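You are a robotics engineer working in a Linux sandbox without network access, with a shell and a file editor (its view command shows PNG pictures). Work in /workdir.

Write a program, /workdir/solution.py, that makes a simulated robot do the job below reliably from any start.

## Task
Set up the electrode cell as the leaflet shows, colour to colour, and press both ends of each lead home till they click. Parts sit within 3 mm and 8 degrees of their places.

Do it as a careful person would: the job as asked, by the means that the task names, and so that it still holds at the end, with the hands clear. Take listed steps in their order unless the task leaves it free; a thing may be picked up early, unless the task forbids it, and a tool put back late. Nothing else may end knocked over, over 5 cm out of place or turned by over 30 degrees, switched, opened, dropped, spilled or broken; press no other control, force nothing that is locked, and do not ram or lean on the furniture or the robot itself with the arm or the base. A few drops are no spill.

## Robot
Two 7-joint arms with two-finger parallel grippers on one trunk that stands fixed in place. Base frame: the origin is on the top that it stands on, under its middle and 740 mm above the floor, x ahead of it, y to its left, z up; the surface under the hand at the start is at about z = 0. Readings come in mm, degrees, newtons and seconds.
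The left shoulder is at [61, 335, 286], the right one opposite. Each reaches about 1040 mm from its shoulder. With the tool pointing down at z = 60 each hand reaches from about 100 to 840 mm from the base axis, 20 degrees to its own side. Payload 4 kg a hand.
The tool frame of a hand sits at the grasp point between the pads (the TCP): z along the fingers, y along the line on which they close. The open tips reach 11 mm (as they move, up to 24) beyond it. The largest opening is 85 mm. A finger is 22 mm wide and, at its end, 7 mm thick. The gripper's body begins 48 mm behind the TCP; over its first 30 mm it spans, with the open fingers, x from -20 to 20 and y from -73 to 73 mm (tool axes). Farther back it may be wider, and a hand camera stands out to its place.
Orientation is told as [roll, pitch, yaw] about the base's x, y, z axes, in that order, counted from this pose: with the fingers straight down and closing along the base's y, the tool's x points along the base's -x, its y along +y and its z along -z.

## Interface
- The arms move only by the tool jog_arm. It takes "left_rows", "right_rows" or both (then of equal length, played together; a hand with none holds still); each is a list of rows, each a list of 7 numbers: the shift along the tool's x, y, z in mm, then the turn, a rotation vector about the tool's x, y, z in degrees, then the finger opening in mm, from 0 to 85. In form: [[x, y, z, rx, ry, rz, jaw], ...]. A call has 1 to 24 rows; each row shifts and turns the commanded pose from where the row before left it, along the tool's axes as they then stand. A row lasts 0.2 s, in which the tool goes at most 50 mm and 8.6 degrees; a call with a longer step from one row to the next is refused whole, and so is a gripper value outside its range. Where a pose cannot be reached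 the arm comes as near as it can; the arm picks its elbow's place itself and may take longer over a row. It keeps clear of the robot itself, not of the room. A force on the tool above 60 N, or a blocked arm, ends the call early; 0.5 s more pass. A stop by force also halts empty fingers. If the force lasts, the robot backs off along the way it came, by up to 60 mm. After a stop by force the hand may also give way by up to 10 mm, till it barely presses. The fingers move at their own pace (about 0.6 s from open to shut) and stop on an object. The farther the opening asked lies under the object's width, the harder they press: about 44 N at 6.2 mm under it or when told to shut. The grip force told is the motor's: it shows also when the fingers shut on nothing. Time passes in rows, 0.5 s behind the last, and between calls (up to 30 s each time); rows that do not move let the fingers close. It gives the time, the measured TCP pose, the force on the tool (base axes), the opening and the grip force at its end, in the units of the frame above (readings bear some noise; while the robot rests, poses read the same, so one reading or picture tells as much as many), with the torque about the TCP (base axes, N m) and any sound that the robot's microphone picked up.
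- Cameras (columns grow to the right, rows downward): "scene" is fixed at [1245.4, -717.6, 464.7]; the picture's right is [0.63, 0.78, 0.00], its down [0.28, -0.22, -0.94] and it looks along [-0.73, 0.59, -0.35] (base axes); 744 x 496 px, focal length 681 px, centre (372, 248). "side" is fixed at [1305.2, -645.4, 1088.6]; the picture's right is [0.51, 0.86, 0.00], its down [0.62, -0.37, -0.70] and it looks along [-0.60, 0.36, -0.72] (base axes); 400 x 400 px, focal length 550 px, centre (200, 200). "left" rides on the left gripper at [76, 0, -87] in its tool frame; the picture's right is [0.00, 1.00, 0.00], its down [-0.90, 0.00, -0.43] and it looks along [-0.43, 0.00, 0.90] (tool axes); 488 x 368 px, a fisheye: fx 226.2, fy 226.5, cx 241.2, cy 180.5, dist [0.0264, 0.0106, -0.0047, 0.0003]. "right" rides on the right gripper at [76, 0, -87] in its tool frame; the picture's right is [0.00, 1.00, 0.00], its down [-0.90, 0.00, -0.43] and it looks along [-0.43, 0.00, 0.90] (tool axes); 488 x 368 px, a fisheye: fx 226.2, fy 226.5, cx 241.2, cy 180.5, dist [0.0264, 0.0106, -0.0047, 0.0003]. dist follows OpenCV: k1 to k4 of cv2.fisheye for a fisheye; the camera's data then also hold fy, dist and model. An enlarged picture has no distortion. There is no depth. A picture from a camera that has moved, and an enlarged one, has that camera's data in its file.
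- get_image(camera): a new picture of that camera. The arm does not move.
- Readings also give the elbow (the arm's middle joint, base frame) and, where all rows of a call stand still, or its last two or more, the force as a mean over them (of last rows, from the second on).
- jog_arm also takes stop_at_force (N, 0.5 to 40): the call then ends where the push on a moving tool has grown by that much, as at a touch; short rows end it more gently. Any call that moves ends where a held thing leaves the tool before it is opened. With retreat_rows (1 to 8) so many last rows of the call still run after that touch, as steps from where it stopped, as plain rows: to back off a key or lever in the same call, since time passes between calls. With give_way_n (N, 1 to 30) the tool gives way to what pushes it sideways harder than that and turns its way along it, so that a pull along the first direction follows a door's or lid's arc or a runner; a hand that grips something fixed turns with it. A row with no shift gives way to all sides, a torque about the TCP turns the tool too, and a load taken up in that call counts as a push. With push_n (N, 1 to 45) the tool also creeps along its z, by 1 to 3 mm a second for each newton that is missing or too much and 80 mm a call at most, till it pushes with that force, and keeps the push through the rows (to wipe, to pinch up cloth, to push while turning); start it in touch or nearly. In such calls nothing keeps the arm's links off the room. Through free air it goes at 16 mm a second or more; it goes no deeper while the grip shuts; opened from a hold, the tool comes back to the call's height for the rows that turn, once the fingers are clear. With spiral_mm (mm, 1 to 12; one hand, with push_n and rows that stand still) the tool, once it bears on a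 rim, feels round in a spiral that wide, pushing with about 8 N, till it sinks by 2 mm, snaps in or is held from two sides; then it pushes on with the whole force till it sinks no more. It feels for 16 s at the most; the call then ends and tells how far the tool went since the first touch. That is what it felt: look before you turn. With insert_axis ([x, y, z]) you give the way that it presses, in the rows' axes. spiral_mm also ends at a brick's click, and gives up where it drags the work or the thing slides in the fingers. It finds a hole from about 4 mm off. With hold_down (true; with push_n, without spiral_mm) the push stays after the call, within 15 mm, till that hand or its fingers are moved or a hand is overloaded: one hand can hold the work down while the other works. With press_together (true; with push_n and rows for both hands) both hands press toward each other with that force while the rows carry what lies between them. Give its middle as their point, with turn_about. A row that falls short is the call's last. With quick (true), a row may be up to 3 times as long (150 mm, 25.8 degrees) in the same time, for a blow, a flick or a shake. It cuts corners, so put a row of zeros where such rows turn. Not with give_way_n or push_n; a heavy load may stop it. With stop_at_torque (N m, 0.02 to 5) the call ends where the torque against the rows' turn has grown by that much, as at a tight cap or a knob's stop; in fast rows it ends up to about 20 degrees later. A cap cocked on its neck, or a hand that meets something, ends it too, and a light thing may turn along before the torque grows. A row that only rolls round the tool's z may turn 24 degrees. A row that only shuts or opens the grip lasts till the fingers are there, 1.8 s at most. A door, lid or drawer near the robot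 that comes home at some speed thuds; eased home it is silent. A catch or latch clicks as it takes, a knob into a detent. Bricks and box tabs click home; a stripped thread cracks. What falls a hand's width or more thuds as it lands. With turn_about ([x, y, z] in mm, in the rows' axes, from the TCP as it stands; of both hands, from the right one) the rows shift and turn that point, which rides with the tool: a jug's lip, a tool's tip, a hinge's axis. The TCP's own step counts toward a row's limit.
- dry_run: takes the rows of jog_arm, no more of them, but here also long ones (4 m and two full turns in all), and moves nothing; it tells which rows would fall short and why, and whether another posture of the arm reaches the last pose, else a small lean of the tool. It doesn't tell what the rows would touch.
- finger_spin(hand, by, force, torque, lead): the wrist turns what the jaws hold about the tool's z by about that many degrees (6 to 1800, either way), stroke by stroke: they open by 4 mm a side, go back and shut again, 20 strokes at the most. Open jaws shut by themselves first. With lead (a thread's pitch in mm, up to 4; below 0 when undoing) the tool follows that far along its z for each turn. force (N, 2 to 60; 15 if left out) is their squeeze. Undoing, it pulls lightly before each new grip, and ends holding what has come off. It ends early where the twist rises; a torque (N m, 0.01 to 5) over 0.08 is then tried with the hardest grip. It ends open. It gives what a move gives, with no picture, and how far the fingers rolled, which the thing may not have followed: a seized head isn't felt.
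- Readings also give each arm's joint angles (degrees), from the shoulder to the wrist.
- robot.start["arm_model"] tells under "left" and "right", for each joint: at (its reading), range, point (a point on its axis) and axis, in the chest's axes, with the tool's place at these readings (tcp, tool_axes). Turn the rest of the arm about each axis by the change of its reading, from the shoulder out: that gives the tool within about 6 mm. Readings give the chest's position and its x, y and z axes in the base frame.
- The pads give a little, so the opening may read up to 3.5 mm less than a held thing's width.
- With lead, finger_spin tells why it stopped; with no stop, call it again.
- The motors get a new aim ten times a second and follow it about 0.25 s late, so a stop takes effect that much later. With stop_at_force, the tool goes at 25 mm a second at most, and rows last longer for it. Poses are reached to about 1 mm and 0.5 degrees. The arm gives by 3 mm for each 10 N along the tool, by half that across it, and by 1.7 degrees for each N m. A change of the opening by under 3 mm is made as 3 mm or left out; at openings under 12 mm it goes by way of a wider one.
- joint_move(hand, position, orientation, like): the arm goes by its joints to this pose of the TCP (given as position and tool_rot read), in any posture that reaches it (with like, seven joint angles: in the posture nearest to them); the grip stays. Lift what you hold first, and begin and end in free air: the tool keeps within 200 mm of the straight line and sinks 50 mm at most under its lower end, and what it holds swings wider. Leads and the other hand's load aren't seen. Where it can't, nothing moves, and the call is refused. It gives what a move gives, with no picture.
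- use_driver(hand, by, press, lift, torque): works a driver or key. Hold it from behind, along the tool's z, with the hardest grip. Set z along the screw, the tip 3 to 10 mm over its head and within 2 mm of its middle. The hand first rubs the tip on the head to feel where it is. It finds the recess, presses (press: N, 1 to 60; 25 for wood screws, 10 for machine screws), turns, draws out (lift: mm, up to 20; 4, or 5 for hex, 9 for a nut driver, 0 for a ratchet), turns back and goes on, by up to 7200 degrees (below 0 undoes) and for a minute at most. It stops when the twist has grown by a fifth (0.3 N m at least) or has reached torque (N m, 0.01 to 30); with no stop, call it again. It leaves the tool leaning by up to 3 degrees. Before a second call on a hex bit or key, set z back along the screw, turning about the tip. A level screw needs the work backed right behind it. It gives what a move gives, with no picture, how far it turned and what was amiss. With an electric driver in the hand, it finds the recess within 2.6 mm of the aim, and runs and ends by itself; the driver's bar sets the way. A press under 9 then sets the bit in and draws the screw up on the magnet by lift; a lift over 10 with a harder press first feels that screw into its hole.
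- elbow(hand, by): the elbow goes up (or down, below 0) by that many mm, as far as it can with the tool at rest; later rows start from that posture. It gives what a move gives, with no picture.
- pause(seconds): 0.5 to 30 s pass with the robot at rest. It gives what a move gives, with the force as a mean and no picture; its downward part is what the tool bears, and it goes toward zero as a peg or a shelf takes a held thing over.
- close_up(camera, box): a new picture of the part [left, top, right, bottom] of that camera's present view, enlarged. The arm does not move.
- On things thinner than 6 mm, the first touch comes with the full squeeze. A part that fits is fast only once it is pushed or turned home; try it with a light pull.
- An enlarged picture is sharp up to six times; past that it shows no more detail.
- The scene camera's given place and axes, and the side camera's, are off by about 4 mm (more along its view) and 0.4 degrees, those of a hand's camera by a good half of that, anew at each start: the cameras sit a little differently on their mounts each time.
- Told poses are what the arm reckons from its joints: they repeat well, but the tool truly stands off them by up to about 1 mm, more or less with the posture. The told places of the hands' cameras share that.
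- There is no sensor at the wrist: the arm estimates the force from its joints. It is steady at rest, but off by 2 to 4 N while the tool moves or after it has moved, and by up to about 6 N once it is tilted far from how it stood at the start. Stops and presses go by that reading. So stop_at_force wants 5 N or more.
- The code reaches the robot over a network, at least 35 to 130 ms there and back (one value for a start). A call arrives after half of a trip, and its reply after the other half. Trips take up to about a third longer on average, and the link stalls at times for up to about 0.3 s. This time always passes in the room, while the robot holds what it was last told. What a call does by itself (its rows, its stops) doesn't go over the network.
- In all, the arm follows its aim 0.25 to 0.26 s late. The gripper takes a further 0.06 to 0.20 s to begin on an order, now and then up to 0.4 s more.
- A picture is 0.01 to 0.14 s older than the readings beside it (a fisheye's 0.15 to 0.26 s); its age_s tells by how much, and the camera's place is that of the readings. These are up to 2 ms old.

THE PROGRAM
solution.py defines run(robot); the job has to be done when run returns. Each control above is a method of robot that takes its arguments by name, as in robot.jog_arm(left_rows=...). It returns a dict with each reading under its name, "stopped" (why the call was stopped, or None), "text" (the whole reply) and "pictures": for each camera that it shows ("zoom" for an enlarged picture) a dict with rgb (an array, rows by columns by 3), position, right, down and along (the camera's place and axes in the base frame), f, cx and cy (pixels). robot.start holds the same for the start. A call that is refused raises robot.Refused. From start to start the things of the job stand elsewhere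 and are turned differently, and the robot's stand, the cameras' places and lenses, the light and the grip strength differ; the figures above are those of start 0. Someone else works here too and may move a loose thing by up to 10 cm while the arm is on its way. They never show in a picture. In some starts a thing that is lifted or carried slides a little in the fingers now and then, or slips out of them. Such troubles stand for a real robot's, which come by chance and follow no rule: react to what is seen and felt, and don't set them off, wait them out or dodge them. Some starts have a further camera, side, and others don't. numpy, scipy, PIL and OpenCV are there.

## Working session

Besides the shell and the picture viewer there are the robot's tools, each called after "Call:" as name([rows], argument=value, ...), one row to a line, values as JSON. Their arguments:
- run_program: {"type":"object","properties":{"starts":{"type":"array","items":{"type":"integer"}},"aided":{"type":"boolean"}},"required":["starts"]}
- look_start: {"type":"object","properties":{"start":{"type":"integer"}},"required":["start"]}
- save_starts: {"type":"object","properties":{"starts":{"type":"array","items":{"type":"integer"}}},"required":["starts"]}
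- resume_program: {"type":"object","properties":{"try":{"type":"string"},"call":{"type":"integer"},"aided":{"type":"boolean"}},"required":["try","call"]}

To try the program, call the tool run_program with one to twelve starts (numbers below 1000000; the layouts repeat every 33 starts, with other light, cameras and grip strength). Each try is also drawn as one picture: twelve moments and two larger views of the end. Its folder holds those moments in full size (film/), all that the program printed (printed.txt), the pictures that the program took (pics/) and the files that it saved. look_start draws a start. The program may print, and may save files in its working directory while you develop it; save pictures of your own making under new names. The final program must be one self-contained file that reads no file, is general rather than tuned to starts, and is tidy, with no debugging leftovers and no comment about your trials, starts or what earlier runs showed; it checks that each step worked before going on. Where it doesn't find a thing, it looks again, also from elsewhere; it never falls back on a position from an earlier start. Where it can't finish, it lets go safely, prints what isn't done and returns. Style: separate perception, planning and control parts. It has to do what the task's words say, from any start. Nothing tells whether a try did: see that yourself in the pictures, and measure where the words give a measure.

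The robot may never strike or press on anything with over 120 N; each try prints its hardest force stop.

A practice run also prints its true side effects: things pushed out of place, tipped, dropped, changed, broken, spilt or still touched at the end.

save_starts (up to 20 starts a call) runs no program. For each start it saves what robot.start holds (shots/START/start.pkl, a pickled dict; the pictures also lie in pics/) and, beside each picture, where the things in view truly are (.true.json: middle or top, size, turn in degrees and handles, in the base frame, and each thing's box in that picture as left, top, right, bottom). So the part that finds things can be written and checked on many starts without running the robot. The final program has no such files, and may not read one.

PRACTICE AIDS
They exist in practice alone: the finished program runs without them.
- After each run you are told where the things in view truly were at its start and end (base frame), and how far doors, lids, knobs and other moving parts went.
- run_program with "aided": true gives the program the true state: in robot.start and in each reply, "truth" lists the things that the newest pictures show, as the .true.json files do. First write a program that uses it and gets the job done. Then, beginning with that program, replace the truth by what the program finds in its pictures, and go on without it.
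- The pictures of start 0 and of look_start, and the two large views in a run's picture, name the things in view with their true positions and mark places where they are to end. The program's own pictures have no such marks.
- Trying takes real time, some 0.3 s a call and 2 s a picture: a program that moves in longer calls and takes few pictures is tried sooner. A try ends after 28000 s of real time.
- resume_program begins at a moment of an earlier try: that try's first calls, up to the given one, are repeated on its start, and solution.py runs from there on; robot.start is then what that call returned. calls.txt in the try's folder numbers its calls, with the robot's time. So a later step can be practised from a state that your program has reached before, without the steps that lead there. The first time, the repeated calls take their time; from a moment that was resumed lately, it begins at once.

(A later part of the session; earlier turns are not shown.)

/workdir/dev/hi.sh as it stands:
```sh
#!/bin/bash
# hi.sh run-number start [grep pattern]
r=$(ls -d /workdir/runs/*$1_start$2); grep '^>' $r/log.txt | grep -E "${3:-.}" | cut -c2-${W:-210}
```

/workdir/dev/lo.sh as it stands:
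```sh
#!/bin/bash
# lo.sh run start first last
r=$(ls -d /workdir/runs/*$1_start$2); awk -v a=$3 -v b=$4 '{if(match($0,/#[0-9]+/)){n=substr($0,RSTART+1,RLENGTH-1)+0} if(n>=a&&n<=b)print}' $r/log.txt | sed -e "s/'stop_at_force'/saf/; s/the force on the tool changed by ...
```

Call:
run_program(starts=[170,148,181,183,152,155,158,159,160,162,133,141], aided=true)

```text
start 170: the program ran to its end; ended at 1789 s after 989 calls; force stops 0; side effects: green lead is still touched; picture: runs/067_start170/film.png
truly, at the start (base frame, mm): glass cell middle [289.0, -285.0, 30.0], turned 67.0 degrees; stirring magnet middle [608.0, -212.0, 6.0], turned -109.0 degrees; cell lid middle [421.0, -255.0, 11.0], turned -99.0 degrees; green electrode middle [268.0, -156.0, 51.0], turned -19.0 degrees; red electrode middle [192.0, -130.0, 51.0], turned -19.0 degrees; blue electrode middle [306.0, -168.0, 51.0], turned -19.0 degrees; yellow gas tube middle [230.0, -143.0, 52.0], turned -19.0 degrees; green connector middle [734.0, -246.0, 7.0], turned 167.0 degrees; green plug middle [843.0, -203.0, 6.0], turned -91.0 degrees; red connector middle [655.0, -10.0, 8.0], turned -27.0 degrees; red plug middle [859.0, -147.0, 6.0], turned 96.0 degrees; blue connector middle [518.0, 28.0, 8.0], turned 86.0 degrees; blue plug middle [801.0, -18.0, 6.0], turned 96.0 degrees; leaflet middle [594.0, 219.0, 133.0], turned -1.0 degrees; potentiostat middle [530.0, -118.0, 56.0], turned 0.0 degrees; blue lead middle [682.0, -11.0, 4.0]
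truly, at the end (base frame, mm): glass cell middle [455.0, -118.0, 65.0], turned 136.0 degrees; stirring magnet middle [454.0, -117.0, 45.0], turned -107.0 degrees; cell lid middle [455.0, -106.0, 98.0], turned -1.0 degrees; green electrode middle [441.0, -131.0, 106.0], turned -92.0 degrees; red electrode middle [468.0, -131.0, 106.0], turned -104.0 degrees; blue electrode middle [468.0, -104.0, 106.0], turned -50.0 degrees; yellow gas tube middle [441.0, -105.0, 107.0], turned -76.0 degrees; green connector middle [439.0, -132.0, 148.0], turned -137.0 degrees; green plug middle [649.0, -49.0, 8.0], turned -105.0 degrees; red connector middle [466.0, -134.0, 148.0], turned -132.0 degrees; red plug middle [444.0, -318.0, 6.0], turned -27.0 degrees; blue connector middle [471.0, -103.0, 148.0], turned 22.0 degrees; blue plug middle [324.0, -315.0, 6.0], turned 94.0 degrees; green lead middle [583.0, -106.0, 112.0]; potentiostat middle [530.0, -118.0, 56.0], turned 0.0 degrees; blue lead middle [446.0, -184.0, 51.0]
EXC RuntimeError('dev limit')

start 148: the program ran to its end; ended at 1687 s after 923 calls; force stops 0; side effects: red clip is still touched; picture: runs/067_start148/film.png
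truly, at the start (base frame, mm): glass cell middle [276.0, -17.0, 30.0], turned 99.0 degrees; stirring magnet middle [428.0, 7.0, 6.0], turned 158.0 degrees; cell lid middle [478.0, -283.0, 11.0], turned 48.0 degrees; green electrode middle [267.0, -226.0, 51.0], turned 9.0 degrees; red electrode middle [188.0, -239.0, 51.0], turned 9.0 degrees; blue electrode middle [306.0, -219.0, 51.0], turned 9.0 degrees; yellow gas tube middle [227.0, -232.0, 52.0], turned 9.0 degrees; green connector middle [622.0, -16.0, 8.0], turned 152.0 degrees; green plug middle [714.0, -290.0, 6.0], turned -109.0 degrees; red connector middle [587.0, -324.0, 7.0], turned -156.0 degrees; red plug middle [811.0, -239.0, 6.0], turned 118.0 degrees; blue connector middle [481.0, 6.0, 8.0], turned 51.0 degrees; blue plug middle [733.0, -84.0, 6.0], turned 82.0 degrees; leaflet middle [480.0, 166.0, 133.0], turned -7.0 degrees; potentiostat middle [530.0, -118.0, 56.0], turned 0.0 degrees; blue lead middle [648.0, -50.0, 5.0]
truly, at the end (base frame, mm): glass cell middle [455.0, -117.0, 65.0], turned 112.0 degrees; stirring magnet middle [455.0, -117.0, 45.0], turned 123.0 degrees; cell lid middle [455.0, -106.0, 98.0], turned 0.0 degrees; green electrode middle [442.0, -131.0, 106.0], turned -67.0 degrees; red electrode middle [468.0, -131.0, 106.0], turned -113.0 degrees; blue electrode middle [467.0, -104.0, 106.0], turned -14.0 degrees; yellow gas tube middle [441.0, -104.0, 107.0], turned -76.0 degrees; green connector middle [440.0, -134.0, 148.0], turned -128.0 degrees; green plug middle [526.0, -320.0, 6.0], turned -13.0 degrees; red connector middle [632.0, -304.0, 340.0], turned -87.0 degrees; red plug middle [614.0, -309.0, 11.0], turned 143.0 degrees; blue connector middle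 [467.0, -101.0, 148.0], turned 108.0 degrees; blue plug middle [551.0, -231.0, 6.0], turned 109.0 degrees; red lead middle [611.0, -315.0, 185.0]; green lead middle [510.0, -237.0, 65.0]; blue lead middle [497.0, -129.0, 64.0]
EXC RuntimeError('dev limit')

start 181: the program ran to its end; ended at 1510 s after 963 calls; force stops 0; side effects: none; picture: runs/067_start181/film.png
truly, at the start (base frame, mm): glass cell middle [276.0, -17.0, 30.0], turned 99.0 degrees; stirring magnet middle [428.0, 7.0, 6.0], turned 158.0 degrees; cell lid middle [478.0, -284.0, 11.0], turned 48.0 degrees; green electrode middle [267.0, -226.0, 51.0], turned 9.0 degrees; red electrode middle [188.0, -239.0, 51.0], turned 9.0 degrees; blue electrode middle [306.0, -219.0, 51.0], turned 9.0 degrees; yellow gas tube middle [227.0, -232.0, 52.0], turned 9.0 degrees; green connector middle [622.0, -16.0, 8.0], turned 152.0 degrees; green plug middle [714.0, -291.0, 6.0], turned -109.0 degrees; red connector middle [587.0, -324.0, 7.0], turned -156.0 degrees; red plug middle [811.0, -239.0, 6.0], turned 118.0 degrees; blue connector middle [481.0, 6.0, 8.0], turned 51.0 degrees; blue plug middle [733.0, -85.0, 6.0], turned 82.0 degrees; leaflet middle [480.0, 166.0, 133.0], turned -7.0 degrees; electrode holder middle [247.0, -229.0, 27.0], turned 9.0 degrees; potentiostat middle [530.0, -118.0, 56.0], turned 0.0 degrees
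truly, at the end (base frame, mm): glass cell middle [455.0, -118.0, 65.0], turned 134.0 degrees; stirring magnet middle [461.0, -187.0, 6.0], turned -171.0 degrees; cell lid middle [374.0, -225.0, 11.0], turned -143.0 degrees; green electrode middle [369.0, -198.0, 41.0], turned -98.0 degrees; red electrode middle [348.0, -214.0, 41.0], turned 112.0 degrees; blue electrode middle [569.0, -274.0, 7.0], turned 81.0 degrees; yellow gas tube middle [386.0, -219.0, 42.0], turned -68.0 degrees; green connector middle [450.0, -129.0, 92.0], turned -12.0 degrees; green plug middle [641.0, -262.0, 9.0], turned 117.0 degrees; red connector middle [523.0, -243.0, 9.0], turned -156.0 degrees; red plug middle [788.0, -228.0, 6.0], turned 73.0 degrees; blue connector middle [611.0, -282.0, 9.0], turned -97.0 degrees; blue plug middle [340.0, -286.0, 8.0], turned 36.0 degrees; blue lead middle [476.0, -245.0, 20.0]; green lead middle [495.0, -200.0, 36.0]; electrode holder middle [247.0, -229.0, 27.0], turned 9.0 degrees
EXC RuntimeError('dev limit')

start 183: the program ran to its end; ended at 1670 s after 1020 calls; force stops 0; side effects: blue plug is still touched; picture: runs/067_start183/film.png
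truly, at the start (base frame, mm): glass cell middle [654.0, -277.0, 30.0], turned 9.0 degrees; stirring magnet middle [745.0, -297.0, 6.0], turned 119.0 degrees; cell lid middle [380.0, -316.0, 11.0], turned 45.0 degrees; green electrode middle [297.0, -102.0, 51.0], turned -11.0 degrees; red electrode middle [219.0, -87.0, 51.0], turned -11.0 degrees; blue electrode middle [337.0, -109.0, 51.0], turned -11.0 degrees; yellow gas tube middle [258.0, -94.0, 52.0], turned -11.0 degrees; green connector middle [766.0, -80.0, 8.0], turned -115.0 degrees; green plug middle [796.0, -342.0, 6.0], turned -86.0 degrees; red connector middle [511.0, 23.0, 8.0], turned -165.0 degrees; red plug middle [768.0, -173.0, 6.0], turned 94.0 degrees; blue connector middle [784.0, -34.0, 8.0], turned 162.0 degrees; blue plug middle [894.0, 7.0, 6.0], turned 98.0 degrees; leaflet middle [484.0, 180.0, 133.0], turned -8.0 degrees; potentiostat middle [580.0, -118.0, 56.0], turned 0.0 degrees; red lead middle [663.0, -57.0, 4.0]
truly, at the end (base frame, mm): glass cell middle [505.0, -119.0, 65.0], turned 21.0 degrees; stirring magnet middle [505.0, -118.0, 45.0], turned 121.0 degrees; cell lid middle [505.0, -106.0, 98.0], turned 0.0 degrees; green electrode middle [492.0, -132.0, 106.0], turned 0.0 degrees; red electrode middle [519.0, -132.0, 106.0], turned -165.0 degrees; blue electrode middle [518.0, -105.0, 106.0], turned -14.0 degrees; yellow gas tube middle [492.0, -106.0, 107.0], turned 11.0 degrees; green connector middle [489.0, -132.0, 148.0], turned 175.0 degrees; green plug middle [476.0, -325.0, 6.0], turned -41.0 degrees; red connector middle [515.0, -132.0, 148.0], turned -177.0 degrees; red plug middle [728.0, -311.0, 6.0], turned 132.0 degrees; blue connector middle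 [653.0, -261.0, 267.0], turned -20.0 degrees; blue plug middle [709.0, -358.0, 608.0], turned 36.0 degrees; blue lead middle [680.0, -298.0, 421.0]
EXC RuntimeError('dev limit')

start 152: the program ran to its end; ended at 1543 s after 888 calls; force stops 0; side effects: green clip is still touched; picture: runs/067_start152/film.png
truly, at the start (base frame, mm): glass cell middle [704.0, -305.0, 30.0], turned 83.0 degrees; stirring magnet middle [331.0, 61.0, 6.0], turned 32.0 degrees; cell lid middle [161.0, -298.0, 11.0], turned 169.0 degrees; green electrode middle [416.0, -249.0, 51.0], turned 3.0 degrees; red electrode middle [336.0, -254.0, 51.0], turned 3.0 degrees; blue electrode middle [456.0, -247.0, 51.0], turned 3.0 degrees; yellow gas tube middle [376.0, -251.0, 52.0], turned 3.0 degrees; green connector middle [580.0, -245.0, 8.0], turned 75.0 degrees; green plug middle [881.0, -250.0, 6.0], turned -81.0 degrees; red connector middle [790.0, -140.0, 8.0], turned 132.0 degrees; red plug middle [894.0, -98.0, 6.0], turned -90.0 degrees; blue connector middle [620.0, -333.0, 8.0], turned 138.0 degrees; blue plug middle [801.0, -66.0, 6.0], turned 74.0 degrees; leaflet middle [647.0, 207.0, 133.0], turned -6.0 degrees; electrode holder middle [396.0, -250.0, 27.0], turned 3.0 degrees; potentiostat middle [580.0, -118.0, 56.0], turned 0.0 degrees
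truly, at the end (base frame, mm): glass cell middle [505.0, -118.0, 65.0], turned 124.0 degrees; stirring magnet middle [505.0, -119.0, 45.0], turned -7.0 degrees; cell lid middle [505.0, -107.0, 98.0], turned 0.0 degrees; green electrode middle [492.0, -132.0, 106.0], turned -21.0 degrees; red electrode middle [519.0, -132.0, 106.0], turned -111.0 degrees; blue electrode middle [519.0, -105.0, 106.0], turned -24.0 degrees; yellow gas tube middle [492.0, -105.0, 107.0], turned 60.0 degrees; green connector middle [667.0, -269.0, 45.0], turned -110.0 degrees; green plug middle [573.0, -229.0, 6.0], turned 175.0 degrees; red connector middle [522.0, -132.0, 148.0], turned -3.0 degrees; red plug middle [533.0, -267.0, 8.0], turned 22.0 degrees; blue connector middle [522.0, -105.0, 148.0], turned 4.0 degrees; blue plug middle [429.0, -314.0, 6.0], turned -106.0 degrees; green lead middle [557.0, -258.0, 23.0]; blue lead middle [545.0, -206.0, 46.0]; potentiostat middle [580.0, -118.0, 56.0], turned 0.0 degrees
EXC RuntimeError('dev limit')

start 155: the program ran to its end; ended at 1453 s after 872 calls; force stops 0; side effects: green clip is still touched; red clip is still touched; green lead is still touched; picture: runs/067_start155/film.png
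truly, at the start (base frame, mm): glass cell middle [591.0, -6.0, 30.0], turned 173.0 degrees; stirring magnet middle [310.0, -343.0, 6.0], turned 50.0 degrees; cell lid middle [468.0, -288.0, 11.0], turned -2.0 degrees; green electrode middle [230.0, -86.0, 51.0], turned -36.0 degrees; red electrode middle [165.0, -40.0, 51.0], turned -36.0 degrees; blue electrode middle [263.0, -110.0, 51.0], turned -36.0 degrees; yellow gas tube middle [198.0, -63.0, 52.0], turned -36.0 degrees; green connector middle [734.0, -243.0, 9.0], turned 159.0 degrees; green plug middle [845.0, -208.0, 8.0], turned -141.0 degrees; red connector middle [576.0, -295.0, 7.0], turned 66.0 degrees; red plug middle [726.0, -155.0, 6.0], turned 100.0 degrees; blue connector middle [778.0, -384.0, 7.0], turned 119.0 degrees; blue plug middle [747.0, -58.0, 6.0], turned 104.0 degrees; leaflet middle [531.0, 201.0, 133.0], turned 0.0 degrees; electrode holder middle [214.0, -75.0, 27.0], turned -36.0 degrees; potentiostat middle [530.0, -118.0, 56.0], turned 0.0 degrees
truly, at the end (base frame, mm): glass cell middle [456.0, -118.0, 65.0], turned -180.0 degrees; stirring magnet middle [457.0, -117.0, 45.0], turned 65.0 degrees; cell lid middle [456.0, -106.0, 98.0], turned 1.0 degrees; green electrode middle [551.0, -218.0, 6.0], turned 120.0 degrees; red electrode middle [470.0, -131.0, 106.0], turned -73.0 degrees; blue electrode middle [470.0, -104.0, 106.0], turned 166.0 degrees; yellow gas tube middle [443.0, -104.0, 107.0], turned -44.0 degrees; green connector middle [552.0, -231.0, 331.0], turned 133.0 degrees; green plug middle [484.0, -128.0, 117.0], turned 18.0 degrees; red connector middle [469.0, -137.0, 174.0], turned -136.0 degrees; red plug middle [585.0, -343.0, 6.0], turned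 -23.0 degrees; blue connector middle [470.0, -109.0, 148.0], turned -128.0 degrees; blue plug middle [441.0, -274.0, 6.0], turned 103.0 degrees; green lead middle [541.0, -170.0, 244.0]; red lead middle [513.0, -200.0, 65.0]; blue lead middle [405.0, -195.0, 49.0]
EXC RuntimeError('dev limit')

start 158: the program ran to its end; ended at 1173 s after 698 calls; force stops 1, the hardest at 60 N; side effects: none; picture: runs/067_start158/film.png
truly, at the start (base frame, mm): glass cell middle [616.0, -272.0, 30.0], turned 6.0 degrees; stirring magnet middle [264.0, -309.0, 6.0], turned 48.0 degrees; cell lid middle [311.0, -221.0, 11.0], turned 173.0 degrees; green electrode middle [228.0, -55.0, 51.0], turned 34.0 degrees; red electrode middle [161.0, -100.0, 51.0], turned 34.0 degrees; blue electrode middle [261.0, -33.0, 51.0], turned 34.0 degrees; yellow gas tube middle [195.0, -78.0, 52.0], turned 34.0 degrees; green connector middle [687.0, -295.0, 8.0], turned -34.0 degrees; green plug middle [844.0, -205.0, 6.0], turned -101.0 degrees; red connector middle [439.0, -368.0, 7.0], turned -40.0 degrees; red plug middle [713.0, -269.0, 6.0], turned 85.0 degrees; blue connector middle [487.0, -266.0, 6.0], turned -121.0 degrees; blue plug middle [786.0, -110.0, 6.0], turned 72.0 degrees; leaflet middle [555.0, 194.0, 133.0], turned -17.0 degrees; potentiostat middle [530.0, -118.0, 56.0], turned 0.0 degrees; red lead middle [613.0, -322.0, 2.0]
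truly, at the end (base frame, mm): glass cell middle [456.0, -117.0, 65.0], turned 46.0 degrees; stirring magnet middle [456.0, -118.0, 45.0], turned 44.0 degrees; cell lid middle [456.0, -106.0, 98.0], turned 2.0 degrees; green electrode middle [443.0, -131.0, 106.0], turned 0.0 degrees; red electrode middle [470.0, -131.0, 106.0], turned -112.0 degrees; blue electrode middle [469.0, -103.0, 106.0], turned -9.0 degrees; yellow gas tube middle [443.0, -104.0, 107.0], turned -58.0 degrees; green connector middle [440.0, -130.0, 147.0], turned 166.0 degrees; green plug middle [364.0, -305.0, 6.0], turned 64.0 degrees; red connector middle [469.0, -132.0, 148.0], turned -151.0 degrees; red plug middle [488.0, -316.0, 6.0], turned 66.0 degrees; blue connector middle [287.0, 232.0, 10.0], turned 35.0 degrees; blue plug middle [298.0, 44.0, 6.0], turned 163.0 degrees; blue lead middle [229.0, 126.0, 5.0]; leaflet middle [555.0, 194.0, 133.0], turned -17.0 degrees; electrode holder middle [212.0, -67.0, 27.0], turned 34.0 degrees
Given up: there is no place to look from.
Not done: blue connector, blue plug, green plug, red plug

start 159: the program ran to its end; ended at 1656 s after 987 calls; force stops 0; side effects: potentiostat is still touched; red plug is still touched; picture: runs/067_start159/film.png
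truly, at the start (base frame, mm): glass cell middle [476.0, -335.0, 30.0], turned -164.0 degrees; stirring magnet middle [499.0, -227.0, 6.0], turned 70.0 degrees; cell lid middle [78.0, -222.0, 11.0], turned -89.0 degrees; green electrode middle [257.0, -3.0, 51.0], turned 23.0 degrees; red electrode middle [183.0, -34.0, 51.0], turned 23.0 degrees; blue electrode middle [293.0, 13.0, 51.0], turned 23.0 degrees; yellow gas tube middle [220.0, -18.0, 52.0], turned 23.0 degrees; green connector middle [569.0, -244.0, 8.0], turned 166.0 degrees; green plug middle [870.0, -284.0, 6.0], turned -93.0 degrees; red connector middle [510.0, -26.0, 6.0], turned -118.0 degrees; red plug middle [801.0, -177.0, 6.0], turned -81.0 degrees; blue connector middle [697.0, -15.0, 7.0], turned 173.0 degrees; blue plug middle [736.0, -74.0, 6.0], turned 90.0 degrees; leaflet middle [626.0, 188.0, 133.0], turned 3.0 degrees; potentiostat middle [530.0, -118.0, 56.0], turned 0.0 degrees; electrode holder middle [238.0, -11.0, 27.0], turned 23.0 degrees
truly, at the end (base frame, mm): glass cell middle [455.0, -117.0, 65.0], turned -85.0 degrees; stirring magnet middle [455.0, -116.0, 45.0], turned 101.0 degrees; cell lid middle [456.0, -105.0, 98.0], turned 1.0 degrees; green electrode middle [443.0, -131.0, 106.0], turned 22.0 degrees; red electrode middle [469.0, -131.0, 106.0], turned -31.0 degrees; blue electrode middle [469.0, -104.0, 106.0], turned 11.0 degrees; yellow gas tube middle [442.0, -104.0, 107.0], turned -47.0 degrees; green connector middle [440.0, -133.0, 148.0], turned -140.0 degrees; green plug middle [558.0, -190.0, 48.0], turned -180.0 degrees; red connector middle [466.0, -132.0, 148.0], turned -156.0 degrees; red plug middle [600.0, -191.0, 48.0], turned -1.0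 degrees; blue connector middle [466.0, -102.0, 148.0], turned 152.0 degrees; blue plug middle [592.0, -314.0, 6.0], turned 69.0 degrees; red lead middle [562.0, -180.0, 68.0]; potentiostat middle [530.0, -118.0, 56.0], turned 0.0 degrees; blue lead middle [491.0, -189.0, 60.0]
EXC RuntimeError('dev limit')

start 160: the program ran to its end; ended at 1429 s after 877 calls; force stops 0; side effects: none; picture: runs/067_start160/film.png
truly, at the start (base frame, mm): glass cell middle [521.0, 11.0, 30.0], turned 179.0 degrees; stirring magnet middle [604.0, -266.0, 6.0], turned -114.0 degrees; cell lid middle [198.0, -312.0, 11.0], turned -85.0 degrees; green electrode middle [239.0, -179.0, 51.0], turned -14.0 degrees; red electrode middle [162.0, -159.0, 51.0], turned -14.0 degrees; blue electrode middle [278.0, -189.0, 51.0], turned -14.0 degrees; yellow gas tube middle [201.0, -169.0, 52.0], turned -14.0 degrees; green connector middle [780.0, -268.0, 7.0], turned -78.0 degrees; green plug middle [917.0, -187.0, 6.0], turned 10.0 degrees; red connector middle [724.0, -145.0, 6.0], turned -135.0 degrees; red plug middle [844.0, -100.0, 6.0], turned -99.0 degrees; blue connector middle [735.0, -34.0, 7.0], turned 158.0 degrees; blue plug middle [843.0, 1.0, 6.0], turned 74.0 degrees; leaflet middle [504.0, 181.0, 133.0], turned 3.0 degrees; electrode holder middle [220.0, -174.0, 27.0], turned -14.0 degrees; potentiostat middle [530.0, -118.0, 56.0], turned 0.0 degrees
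truly, at the end (base frame, mm): glass cell middle [456.0, -118.0, 65.0], turned -179.0 degrees; stirring magnet middle [455.0, -117.0, 45.0], turned -53.0 degrees; cell lid middle [456.0, -106.0, 98.0], turned 1.0 degrees; green electrode middle [443.0, -132.0, 106.0], turned -98.0 degrees; red electrode middle [470.0, -132.0, 106.0], turned -152.0 degrees; blue electrode middle [469.0, -105.0, 106.0], turned 1.0 degrees; yellow gas tube middle [442.0, -105.0, 107.0], turned 42.0 degrees; green connector middle [440.0, -131.0, 148.0], turned 163.0 degrees; green plug middle [558.0, -190.0, 48.0], turned -180.0 degrees; red connector middle [467.0, -133.0, 148.0], turned -155.0 degrees; red plug middle [600.0, -190.0, 48.0], turned 179.0 degrees; blue connector middle [471.0, -102.0, 148.0], turned 57.0 degrees; blue plug middle [642.0, -190.0, 48.0], turned 180.0 degrees; green lead middle [477.0, -206.0, 61.0]; blue lead middle [519.0, -198.0, 69.0]; electrode holder middle [220.0, -174.0, 27.0], turned -14.0 degrees

start 162: the program ran to its end; ended at 981 s after 706 calls; force stops 0; side effects: none; picture: runs/067_start162/film.png
truly, at the start (base frame, mm): glass cell middle [485.0, -298.0, 30.0], turned 149.0 degrees; stirring magnet middle [487.0, -218.0, 6.0], turned 28.0 degrees; cell lid middle [216.0, -206.0, 11.0], turned -17.0 degrees; green electrode middle [244.0, -27.0, 51.0], turned -3.0 degrees; red electrode middle [164.0, -23.0, 51.0], turned -3.0 degrees; blue electrode middle [284.0, -29.0, 51.0], turned -3.0 degrees; yellow gas tube middle [204.0, -25.0, 52.0], turned -3.0 degrees; green connector middle [637.0, -358.0, 6.0], turned -127.0 degrees; green plug middle [847.0, -256.0, 6.0], turned -81.0 degrees; red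 connector middle [676.0, 33.0, 7.0], turned -74.0 degrees; red plug middle [863.0, -144.0, 6.0], turned 101.0 degrees; blue connector middle [744.0, -139.0, 8.0], turned -145.0 degrees; blue plug middle [774.0, 20.0, 6.0], turned 127.0 degrees; leaflet middle [605.0, 211.0, 133.0], turned -14.0 degrees; potentiostat middle [530.0, -118.0, 56.0], turned 0.0 degrees; electrode holder middle [224.0, -26.0, 27.0], turned -3.0 degrees
truly, at the end (base frame, mm): glass cell middle [474.0, -113.0, 73.0], turned 165.0 degrees; stirring magnet middle [417.0, -167.0, 41.0], turned 31.0 degrees; cell lid middle [216.0, -206.0, 11.0], turned -17.0 degrees; green electrode middle [244.0, -27.0, 51.0], turned -3.0 degrees; red electrode middle [164.0, -23.0, 51.0], turned -3.0 degrees; blue electrode middle [284.0, -29.0, 51.0], turned -3.0 degrees; yellow gas tube middle [204.0, -25.0, 52.0], turned -3.0 degrees; green connector middle [637.0, -358.0, 6.0], turned -127.0 degrees; green plug middle [847.0, -256.0, 6.0], turned -81.0 degrees; red connector middle [676.0, 33.0, 7.0], turned -74.0 degrees; red plug middle [863.0, -144.0, 6.0], turned 101.0 degrees; blue connector middle [744.0, -139.0, 8.0], turned -145.0 degrees; blue plug middle [774.0, 20.0, 6.0], turned 127.0 degrees; electrode holder middle [224.0, -26.0, 27.0], turned -3.0 degrees
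Given up: the magnet isn't found.
Not done: magnet, lid, yellow electrode, blue electrode, red electrode, green electrode, blue connector, green connector, red connector, blue plug, green plug, red plug

start 133: the program ran to its end; ended at 1254 s after 785 calls; force stops 0; side effects: none; picture: runs/067_start133/film.png
truly, at the start (base frame, mm): glass cell middle [383.0, -242.0, 30.0], turned 9.0 degrees; stirring magnet middle [505.0, -308.0, 6.0], turned 145.0 degrees; cell lid middle [349.0, -343.0, 11.0], turned -107.0 degrees; green electrode middle [260.0, -91.0, 51.0], turned -15.0 degrees; red electrode middle [183.0, -71.0, 51.0], turned -15.0 degrees; blue electrode middle [299.0, -101.0, 51.0], turned -15.0 degrees; yellow gas tube middle [221.0, -81.0, 52.0], turned -15.0 degrees; green connector middle [580.0, -224.0, 6.0], turned -123.0 degrees; green plug middle [878.0, -261.0, 6.0], turned -89.0 degrees; red connector middle [904.0, -32.0, 9.0], turned -4.0 degrees; red plug middle [829.0, -201.0, 6.0], turned 89.0 degrees; blue connector middle [723.0, -42.0, 6.0], turned -127.0 degrees; blue plug middle [844.0, 7.0, 6.0], turned -95.0 degrees; leaflet middle [569.0, 149.0, 133.0], turned 9.0 degrees; potentiostat middle [530.0, -118.0, 56.0], turned 0.0 degrees; electrode holder middle [241.0, -86.0, 27.0], turned -15.0 degrees
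truly, at the end (base frame, mm): glass cell middle [455.0, -118.0, 65.0], turned 53.0 degrees; stirring magnet middle [455.0, -117.0, 45.0], turned 148.0 degrees; cell lid middle [455.0, -106.0, 98.0], turned 0.0 degrees; green electrode middle [441.0, -131.0, 106.0], turned -34.0 degrees; red electrode middle [469.0, -131.0, 106.0], turned -61.0 degrees; blue electrode middle [468.0, -104.0, 106.0], turned -59.0 degrees; yellow gas tube middle [442.0, -104.0, 107.0], turned -100.0 degrees; green connector middle [439.0, -129.0, 148.0], turned 137.0 degrees; green plug middle [558.0, -190.0, 48.0], turned 180.0 degrees; red connector middle [472.0, -133.0, 148.0], turned -28.0 degrees; red plug middle [600.0, -190.0, 48.0], turned -1.0 degrees; blue connector middle [464.0, -103.0, 148.0], turned 165.0 degrees; blue plug middle [642.0, -190.0, 48.0], turned -162.0 degrees; electrode holder middle [241.0, -86.0, 27.0], turned -15.0 degrees; green lead middle [484.0, -188.0, 60.0]; blue lead middle [503.0, -187.0, 69.0]

start 141: the program ran to its end; ended at 1160 s after 742 calls; force stops 0; side effects: none; picture: runs/067_start141/film.png
truly, at the start (base frame, mm): glass cell middle [594.0, -279.0, 30.0], turned -172.0 degrees; stirring magnet middle [265.0, -306.0, 6.0], turned -68.0 degrees; cell lid middle [258.0, -11.0, 11.0], turned 36.0 degrees; green electrode middle [267.0, -200.0, 51.0], turned -8.0 degrees; red electrode middle [188.0, -189.0, 51.0], turned -8.0 degrees; blue electrode middle [307.0, -205.0, 51.0], turned -8.0 degrees; yellow gas tube middle [227.0, -194.0, 52.0], turned -8.0 degrees; green connector middle [719.0, -163.0, 7.0], turned -39.0 degrees; green plug middle [839.0, -313.0, 6.0], turned -126.0 degrees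; red connector middle [624.0, 13.0, 6.0], turned -173.0 degrees; red plug middle [818.0, -218.0, 6.0], turned 77.0 degrees; blue connector middle [746.0, -285.0, 6.0], turned -47.0 degrees; blue plug middle [820.0, -82.0, 6.0], turned 104.0 degrees; leaflet middle [633.0, 183.0, 133.0], turned -4.0 degrees; potentiostat middle [530.0, -118.0, 56.0], turned 0.0 degrees; red lead middle [750.0, -102.0, 4.0]
truly, at the end (base frame, mm): glass cell middle [456.0, -118.0, 65.0], turned -141.0 degrees; stirring magnet middle [456.0, -118.0, 45.0], turned -10.0 degrees; cell lid middle [456.0, -107.0, 98.0], turned 0.0 degrees; green electrode middle [443.0, -133.0, 106.0], turned -88.0 degrees; red electrode middle [469.0, -132.0, 106.0], turned -146.0 degrees; blue electrode middle [469.0, -105.0, 106.0], turned -26.0 degrees; yellow gas tube middle [442.0, -105.0, 107.0], turned 30.0 degrees; green connector middle [439.0, -132.0, 148.0], turned 169.0 degrees; green plug middle [558.0, -189.0, 48.0], turned 1.0 degrees; red connector middle [466.0, -133.0, 148.0], turned -165.0 degrees; red plug middle [600.0, -189.0, 48.0], turned 1.0 degrees; blue connector middle [470.0, -102.0, 148.0], turned 78.0 degrees; blue plug middle [642.0, -189.0, 48.0], turned 176.0 degrees; electrode holder middle [247.0, -196.0, 27.0], turned -8.0 degrees; green lead middle [485.0, -181.0, 58.0]; blue lead middle [538.0, -163.0, 70.0]
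```

```bash
cd /workdir; dev/hi.sh 067 162 | grep -v "share\|ends\|sketch" | cut -c1-160 | sed -n '1,200p' | grep -n -m1 -A26 "plan_install magnet"; grep -n "insert magnet" runs/067_start162/log.txt | head -3
```

```text
20: #92 plan_install magnet = Plan(1.0 tilt 0 G[ 0.   0.  28.9] to [ 455.6 -118.4   52.9]z[-0.0, -0.0, 1.0]y0.1) 
21-  #96 refine magnet = True [ 487.6 -218.6   -0.4]z[-0.0, 0.0, 1.0]y-0.1 d[ 0.  -0.1  0. ] true#96 [487, -218, 6] y28 t0 
22- #101 take magnet  
23- #102 insert magnet TROUBLE the arm was stopped on its way true#102 [426, -169, 46] y59 t132
24-#102 attempt magnet TROUBLE the magnet has slipped out true#102 [426, -169, 46] y59 t132
25- #105 check magnet = False 
26- #117 inspect magnet = False 
27- #120 inspect magnet = False 
28- #132 survey  = [4] 
29- #141 inspect magnet = False 
30- #147 inspect magnet = False 
31- #150 inspect magnet = False 
32- #153 inspect magnet = False 
33- #165 survey  = [4] 
34- #174 inspect magnet = False 
35- #180 inspect magnet = False 
36- #183 inspect magnet = False 
37- #186 inspect magnet = False 
38-#186 attempt magnet TROUBLE the magnet isn't found true#186 [417, -167, 41] y31 t180
39- #189 check magnet = False 
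40- #201 survey  = [4] 
41- #214 inspect magnet TROUBLE there is no place to look from true#214 [417, -167, 41] y31 t180
42- #221 inspect magnet = False 
43- #224 inspect magnet = False 
44- #236 survey  = [4] 
45- #245 inspect magnet = False 
46- #251 inspect magnet = False 
114:> #102 insert magnet TROUBLE the arm was stopped on its way true#102 [426, -169, 46] y59 t132
```

```bash
cd /workdir && for s in 181 155 158; do echo == $s; dev/hi.sh 067 $s | grep -E "^#|shake_out|WEDGED|hoist" | grep -v "electrode  *\(cpu.*\)\?$" | cut -c1-150 | head -34; done
```

```text
== 181
#4 park   
#18 survey  = [4] 
#18 find_leaflet  = [482.7 162.9   0.4]z[-0.0, 0.0, 1.0]y-6.3 0.59 
#24 inspect potentiostat = True [ 532.9 -118.3   -0.3]z[-0.0, -0.0, 1.0]y0.2 d[-1.6  0.7 -0.3] true#24 [530, -118, 56] y0 t0 
#45 calibrate   
#51 inspect potentiostat = True [ 531.1 -116.1   -0.3]z[-0.0, -0.0, 1.0]y0.3 d[-1.9  2.2 -0.1] true#51 [530, -118, 56] y0 t0 
#52 align_scene_camera   
#58 inspect holder = True [ 247.7 -227.     0.3]z[-0.0, -0.0, 1.0]y9.7 d[-4.8  3.9  0.2] true#58 [247, -229, 27] y9 t0 
#86 attempt glass  
#117 attempt magnet  
#145 attempt lid  
#257 inspect_end blue connector = True [479.6   3.9   6.7]z[0.78, -0.63, 0.0]y50.9 d[-2.2  4.7 -0.9] true#257 [481, 6, 8] y51 t90 cpu6
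      ends ['green connector']  WEDGED {'green connector'} [300, 72, 11]
      ends ['green connector']  WEDGED {'green connector'} [300, 72, 11]
#269 inspect_end green connector = True [625.4 -17.6   6.3]z[0.48, 0.87, -0.04]y150.6 d[-1.5  3.3 -1.3] true#269 [622, -16, 8] y152 t90 cpu6
      ends ['red connector']  WEDGED {'green connector', 'red connector'} [0, 27, 97]
#278 inspect_end red connector = True [ 590.7 -323.7    6.3]z[-0.37, 0.93, 0.06]y-159.1 d[-2.8  5.2 -1.4] true#278 [587, -324, 7] y-156 t90 
      ends ['green connector']  WEDGED {'green connector', 'red connector'} [136, 74, 19]
      ends ['green plug']  WEDGED {'green connector', 'red connector'} [107, 210, 132]
      ends ['green plug']  WEDGED {'green connector', 'red connector'} [77, 159, 223]
#331 shake_out green  cpu12
      ends ['blue connector']  WEDGED {'green connector', 'red connector'} [140, 42, 26]
      ends ['blue connector']  WEDGED {'green connector', 'red connector'} [140, 42, 26]
#343 inspect_end blue connector = True [484.    2.2   6.8]z[0.9, -0.43, -0.01]y64.4 d[ 4.3 -1.7  0.1] true#343 [485, 4, 8] y65 t90 cpu6
      ends ['green connector'] {'green connector'} WEDGED {'red connector'} [0, 152, 0]
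#353 inspect_end green connector = True [ 399.9 -347.5    5.6]z[0.45, 0.88, -0.17]y-84.6 d[ -2.4 -15.6  -1.9] true#353 [397, -347, 10] y149 t90 cpu4
      ends ['red connector'] {'green connector'} WEDGED {'red connector'} [0, 231, 87]
#371 inspect_end red connector = True [ 525.  -236.7    9.7]z[0.02, -0.02, 1.0]y-151.0 d[-65.7  87.    3.4] true#371 [521, -239, 11] y-153 t1 cpu5
#599 attempt blue connector TROUBLE the blue connector isn't in its seat true#599 [354, -57, 10] y-60 t84
#775 attempt blue connector TROUBLE the blue connector doesn't go in true#775 [474, -100, 176] y28 t3
#784 put_down blue connector  
#888 attempt green connector TROUBLE the green connector isn't in its seat true#888 [450, -129, 92] y-12 t113
#963 attempt green connector EXC RuntimeError('dev limit') ['<genexpr>:1730', 'follow:1654', 'jog:1647', 'call:2654']
== 155
#4 park   
#18 survey  = [4] 
#18 find_leaflet  = [527.9 197.1   0.1]z[0.0, 0.0, 1.0]y-0.1 0.88 
#24 inspect potentiostat = True [ 526.9 -120.4    0.1]z[0.0, -0.0, 1.0]y-0.1 d[-4.7  2.4  0.1] true#24 [530, -118, 56] y0 t0 
#45 calibrate   
#51 inspect potentiostat = True [ 529.4 -119.4   -0. ]z[-0.0, -0.0, 1.0]y0.0 d[ 2.5  1.  -0.1] true#51 [530, -118, 56] y0 t0 
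#52 align_scene_camera   
#58 inspect holder = True [214.5 -75.9   0.2]z[0.0, -0.0, 1.0]y-35.7 d[2.  2.2 0.1] true#58 [214, -75, 27] y-36 t0 
#86 attempt glass  
#140 attempt magnet  
#168 attempt lid  
#277 inspect_end blue connector = True [ 779.6 -388.8    7.1]z[0.88, 0.46, -0.16]y117.8 d[ 3.9 -2.  -0.6] true#277 [778, -384, 7] y119 t90 
      ends ['green connector', 'green plug']  WEDGED {'green connector'} [176, 159, 189]
      ends ['green connector', 'green plug']  WEDGED {'green connector'} [176, 159, 189]
#289 inspect_end green connector = True [ 736.9 -245.5    7.8]z[0.39, 0.92, 0.09]y158.6 d[-3.7  5.4  0.3] true#289 [734, -243, 9] y159 t84 cpu10
      ends ['red connector']  WEDGED {'green connector'} [0, 0, 80]
      ends ['red connector']  WEDGED {'green connector'} [0, 0, 80]
#301 inspect_end red connector = True [ 574.7 -299.9    6.4]z[0.92, -0.39, 0.09]y66.8 d[ 2.9 -0.7 -1.3] true#301 [576, -295, 7] y66 t90 cpu6
      ends ['green plug', 'green connector']  WEDGED {'green connector'} [153, 202, 111]
#332 shake_out green  cpu8
      ends []  WEDGED {'green connector'} [0, 72, 3]
#342 inspect_end blue connector = False [ 779.6 -388.8    7.1]z[0.88, 0.46, -0.16]y117.8  true#342 [633, -254, 10] y-112 t100 
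      ends ['blue connector', 'blue plug']  WEDGED {'blue connector', 'green connector'} [160, 0, 217]
      ends ['blue connector', 'blue plug']  WEDGED {'blue connector', 'green connector'} [301, 164, 145]
      ends ['blue connector', 'blue plug']  WEDGED {'blue connector', 'green connector'} [301, 164, 145]
#366 inspect_end blue connector = True [ 634.  -252.2    7.8]z[-0.93, 0.33, -0.19]y-111.6  true#366 [633, -254, 10] y-112 t100 cpu16
      ends ['green connector']  WEDGED {'blue connector'} THREADED {'green connector'} [31, 93, 0]
      ends ['green connector']  WEDGED {'blue connector'} THREADED {'green connector'} [31, 93, 0]
#378 inspect_end green connector = True [ 408.4 -358.4    6.9]z[-1.0, 0.06, 0.02]y87.3 d[  9.  -23.9  -0.6] true#378 [408, -354, 6] y87 t87 cpu6
      ends ['red connector']  WEDGED {'blue connector'} THREADED {'green connector'} [213, 167, 79]
      ends ['red connector']  WEDGED {'blue connector'} THREADED {'green connector'} [213, 167, 79]
#391 inspect_end red connector = True [ 574.6 -299.3    5.5]z[0.89, -0.45, 0.1]y62.6 d[-0.2  0.6 -0.9] true#391 [576, -295, 7] y66 t90 cpu5
      ends ['blue plug', 'blue connector']  WEDGED {'blue connector'} THREADED {'green connector'} [189, 0, 220]
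#422 shake_out blue  cpu7
== 158
#4 park   
#18 survey  = [4] 
#18 find_leaflet  = [557.4 193.1   0.2]z[0.0, -0.0, 1.0]y-17.0 0.94 
#24 inspect potentiostat = True [ 531.2 -117.9   -0.2]z[-0.0, 0.0, 1.0]y-0.1 d[ 1.1 -0.5 -0.2] true#24 [530, -118, 56] y0 t0 
#45 calibrate   
#51 inspect potentiostat = True [ 531.  -117.5   -0.3]z[-0.0, 0.0, 1.0]y-0.1 d[-0.2  0.5 -0. ] true#51 [530, -118, 56] y0 t0 
#52 align_scene_camera   
#58 inspect holder = True [212.6 -65.6   0.2]z[-0.0, -0.0, 1.0]y34.1 d[-1.2  1.2  0.2] true#58 [211, -66, 27] y34 t0 
#86 attempt glass  
#139 attempt magnet  
#168 attempt lid  
      ends ['blue connector']  WEDGED {'blue connector'} [86, 34, 121]
      ends ['blue connector']  WEDGED {'blue connector'} [86, 34, 121]
#281 inspect_end blue connector = True [ 490.5 -263.3    6.9]z[-0.86, 0.51, 0.02]y-121.2 d[ 1.  -0.7 -0.7] true#281 [487, -266, 6] y-121 t90 cpu5
      ends ['green connector']  WEDGED {'blue connector'} [132, 91, 143]
      ends ['green connector']  WEDGED {'blue connector'} [132, 91, 143]
#294 inspect_end green connector = True [ 685.7 -293.6    8.5]z[-0.56, -0.83, -0.05]y-33.9 d[ 1.8 -0.4  1.1] true#294 [687, -295, 8] y-34 t96 cpu6
      ends ['red connector']  WEDGED {'blue connector'} [32, 0, 92]
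      ends ['red connector']  WEDGED {'blue connector'} [32, 0, 92]
#306 inspect_end red connector = True [ 437.2 -365.3    6.6]z[-0.64, -0.77, 0.04]y-39.9 d[ 1.1 -1.1 -1. ] true#306 [439, -368, 7] y-40 t90 cpu6
      ends ['blue plug']  WEDGED {'blue connector'} [102, 56, 0]
 #321 plan_hoist blue plug = Hoist(inf) 
#343 shake_out blue  cpu7
#355 inspect_end blue connector = True [ 366.4 -323.8    7.2]z[-0.98, -0.21, -0.04]y-76.4 d[25.7  8.4 -0.3] true#355 [366, -327, 6] y-78 t90 cpu5
#367 inspect_end green connector = True [ 686.  -293.3    8.2]z[-0.58, -0.81, -0.11]y-33.2 d[ 0.3  0.3 -0.3] true#367 [687, -295, 8] y-34 t95 cpu15
#379 inspect_end red connector = True [ 437.4 -365.7    7.2]z[-0.65, -0.76, 0.01]y-40.4 d[ 0.2 -0.4  0.6] true#379 [439, -368, 7] y-41 t90 cpu6
#421 attempt blue connector TROUBLE the blue connector has slipped out true#421 [287, 232, 10] y35 t88
#477 attempt blue connector TROUBLE the hand finds no way true#477 [287, 232, 10] y35 t88
#560 attempt green connector  cpu15
#649 attempt red connector  cpu20
#671 attempt blue connector TROUBLE the hand finds no way true#671 [287, 232, 10] y35 t88
 #692 plan_hoist blue connector = Hoist(9.3 at [268.1 195.1  26.9] hang 108 to [ 700.8 -257.7  132.5]) 
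#693 attempt blue connector TROUBLE the hand finds no way true#693 [287, 232, 10] y35 t88
#693 attempt blue connector TROUBLE there is no place to look from true#693 [287, 232, 10] y35 t88
```

```bash
cd /workdir && dev/lo.sh 067 162 100 102 | cut -c1-330; echo; dev/lo.sh 067 158 398 421 | grep -v "share" | cut -c1-260
```

```text
  #100 t159.5 r1 [488.1, -218.6, 29.1] [0, 0, -120] F [-1.0, -0.6, 1.4] o 18.6  
  #101 t161.2 r6 [487.6, -219.1, 54.1] [0, 0, -120] F [0.0, -0.5, -0.7] o 18.6 {saf: 12} 
> #101 take magnet  
  #102 t163.3 r7 [454.9, -118.5, 148.5] [0, 0, -120] F [-1.2, -1.4, 0.2] o 12.2  ['STOP 7 (right hand): the held thing left the tool; the commanded pose is now the measured one']
> #102 insert magnet TROUBLE the arm was stopped on its way true#102 [426, -169, 46] y59 t132
>#102 attempt magnet TROUBLE the magnet has slipped out true#102 [426, -169, 46] y59 t132

  #398 t628.5 r9 [356.4, -322.3, 28.7] [10, -2, -167] F [1.2, -0.2, -0.3] o 21.5 {saf: 6.0} 
  #399 t629.4 r1 [356.8, -322.8, 29.0] [10, -2, -167] F [1.6, -1.2, 0.8] o 14.8  
  #400 t631.4 r7 [356.7, -323.0, 63.4] [10, -2, -167] F [2.1, -0.9, -0.6] o 14.8 {saf: 12} 
> #400 take blue connector  
  #401 t636.9 r24 [608.1, -366.8, 239.0] [-50, -45, 120] F [-5.6, 0.1, -0.4] o 14.8  
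  #402 t639.0 r8 [701.8, -384.0, 289.7] [1, -89, 63] F [-9.2, 0.4, -1.6] o 14.8  
  #403 t644.0 r22 [702.3, -384.6, 589.1] [-5, -89, 69] F [-8.7, -0.9, -1.2] o 14.8  
  #404 t649.4 r24 [369.4, -382.7, 587.7] [-3, -89, 67] F [-9.0, -0.6, -0.8] o 14.8  
  #405 t650.3 r2 [342.8, -382.6, 588.8] [-2, -89, 66] F [-8.4, -0.6, -0.1] o 14.8  
  #406 t651.6 l1 [300.3, 269.6, 499.2] [0, 0, 60] F [0.7, -0.8, 1.5] o 39.7  
  #407 t655.8 l16 [345.5, -296.6, 541.7] [150, 89, -113] F [-0.4, -1.8, 3.2] o 39.7  
  #408 t659.1 l13 [352.1, -355.5, 542.4] [152, 89, -112] F [-0.9, -2.0, 3.9] o 39.7 {saf: 6.0} 
  #409 t660.3 l1 [352.1, -355.4, 542.3] [152, 89, -112] F [-1.1, -2.1, 3.9] o 0.3  
  #410 t661.0 l1 [352.1, -355.3, 541.9] [154, 89, -110] F [-1.5, -1.6, 3.9] o 0.3  
  #411 t661.8 l1 [352.1, -355.4, 540.7] [152, 89, -112] F [-1.3, -1.9, 2.7] o 0.3  
  #412 t662.6 l1 [351.9, -355.3, 539.8] [154, 89, -110] F [-1.4, -2.0, 3.5] o 0.3  
  #413 t663.4 l1 [351.9, -355.3, 539.3] [155, 89, -108] F [-1.1, -1.9, 4.2] o 0.3  
  #414 t664.1 l1 [351.6, -355.4, 538.0] [157, 89, -106] F [-0.9, -3.5, 5.5] o 0.3  
  #415 t664.9 l1 [351.8, -355.4, 536.9] [153, 89, -110] F [-1.1, -2.2, 7.4] o 0.3  
  #416 t665.6 l1 [351.7, -355.4, 536.4] [154, 89, -109] F [-1.9, -1.7, 6.5] o 0.3  
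  #417 t666.8 l1 [351.4, -355.1, 534.7] [162, 89, -101] F [-1.7, -2.4, 2.2] o 0.3  ['stops so far: 1, the hardest at 60 N', 'STOP 1 (left hand): the force on the tool passed its limit at 60 N (the readings are from after the stop)
>     press [ 0.5 -0.1 -0. ] 6.9:0 6.5:0 5.3:-1 4.4:-0 3.9:0 2.6:2 1.5:3 1.0:3 -0.7:-2
  #418 t667.9 l1 [350.7, -355.4, 535.8] [164, 89, -100] F [-1.7, -1.3, 2.7] o 40.3  ['stops so far: 1, the hardest at 60 N']
  #419 t669.5 l5 [344.0, -295.2, 542.7] [143, 89, -121] F [-2.5, -2.7, 1.9] o 40.3  ['stops so far: 1, the hardest at 60 N']
  #420 t674.9 l18 [299.6, 269.9, 500.0] [0, 0, 150] F [0.7, -0.9, 0.5] o 40.3  ['heard: thud, thud', 'stops so far: 1, the hardest at 60 N']
>   #420 park   
>  #420 unthread   
  #421 t679.1 r18 [343.2, -381.8, 349.2] [-14, -90, 77] F [-9.2, 0.5, 0.4] o 6.1  ['stops so far: 1, the hardest at 60 N']
> #421 lay_out blue connector TROUBLE the blue connector has slipped out true#421 [287, 232, 10] y35 t88
>#421 attempt blue connector TROUBLE the blue connector has slipped out true#421 [287, 232, 10] y35 t88
```

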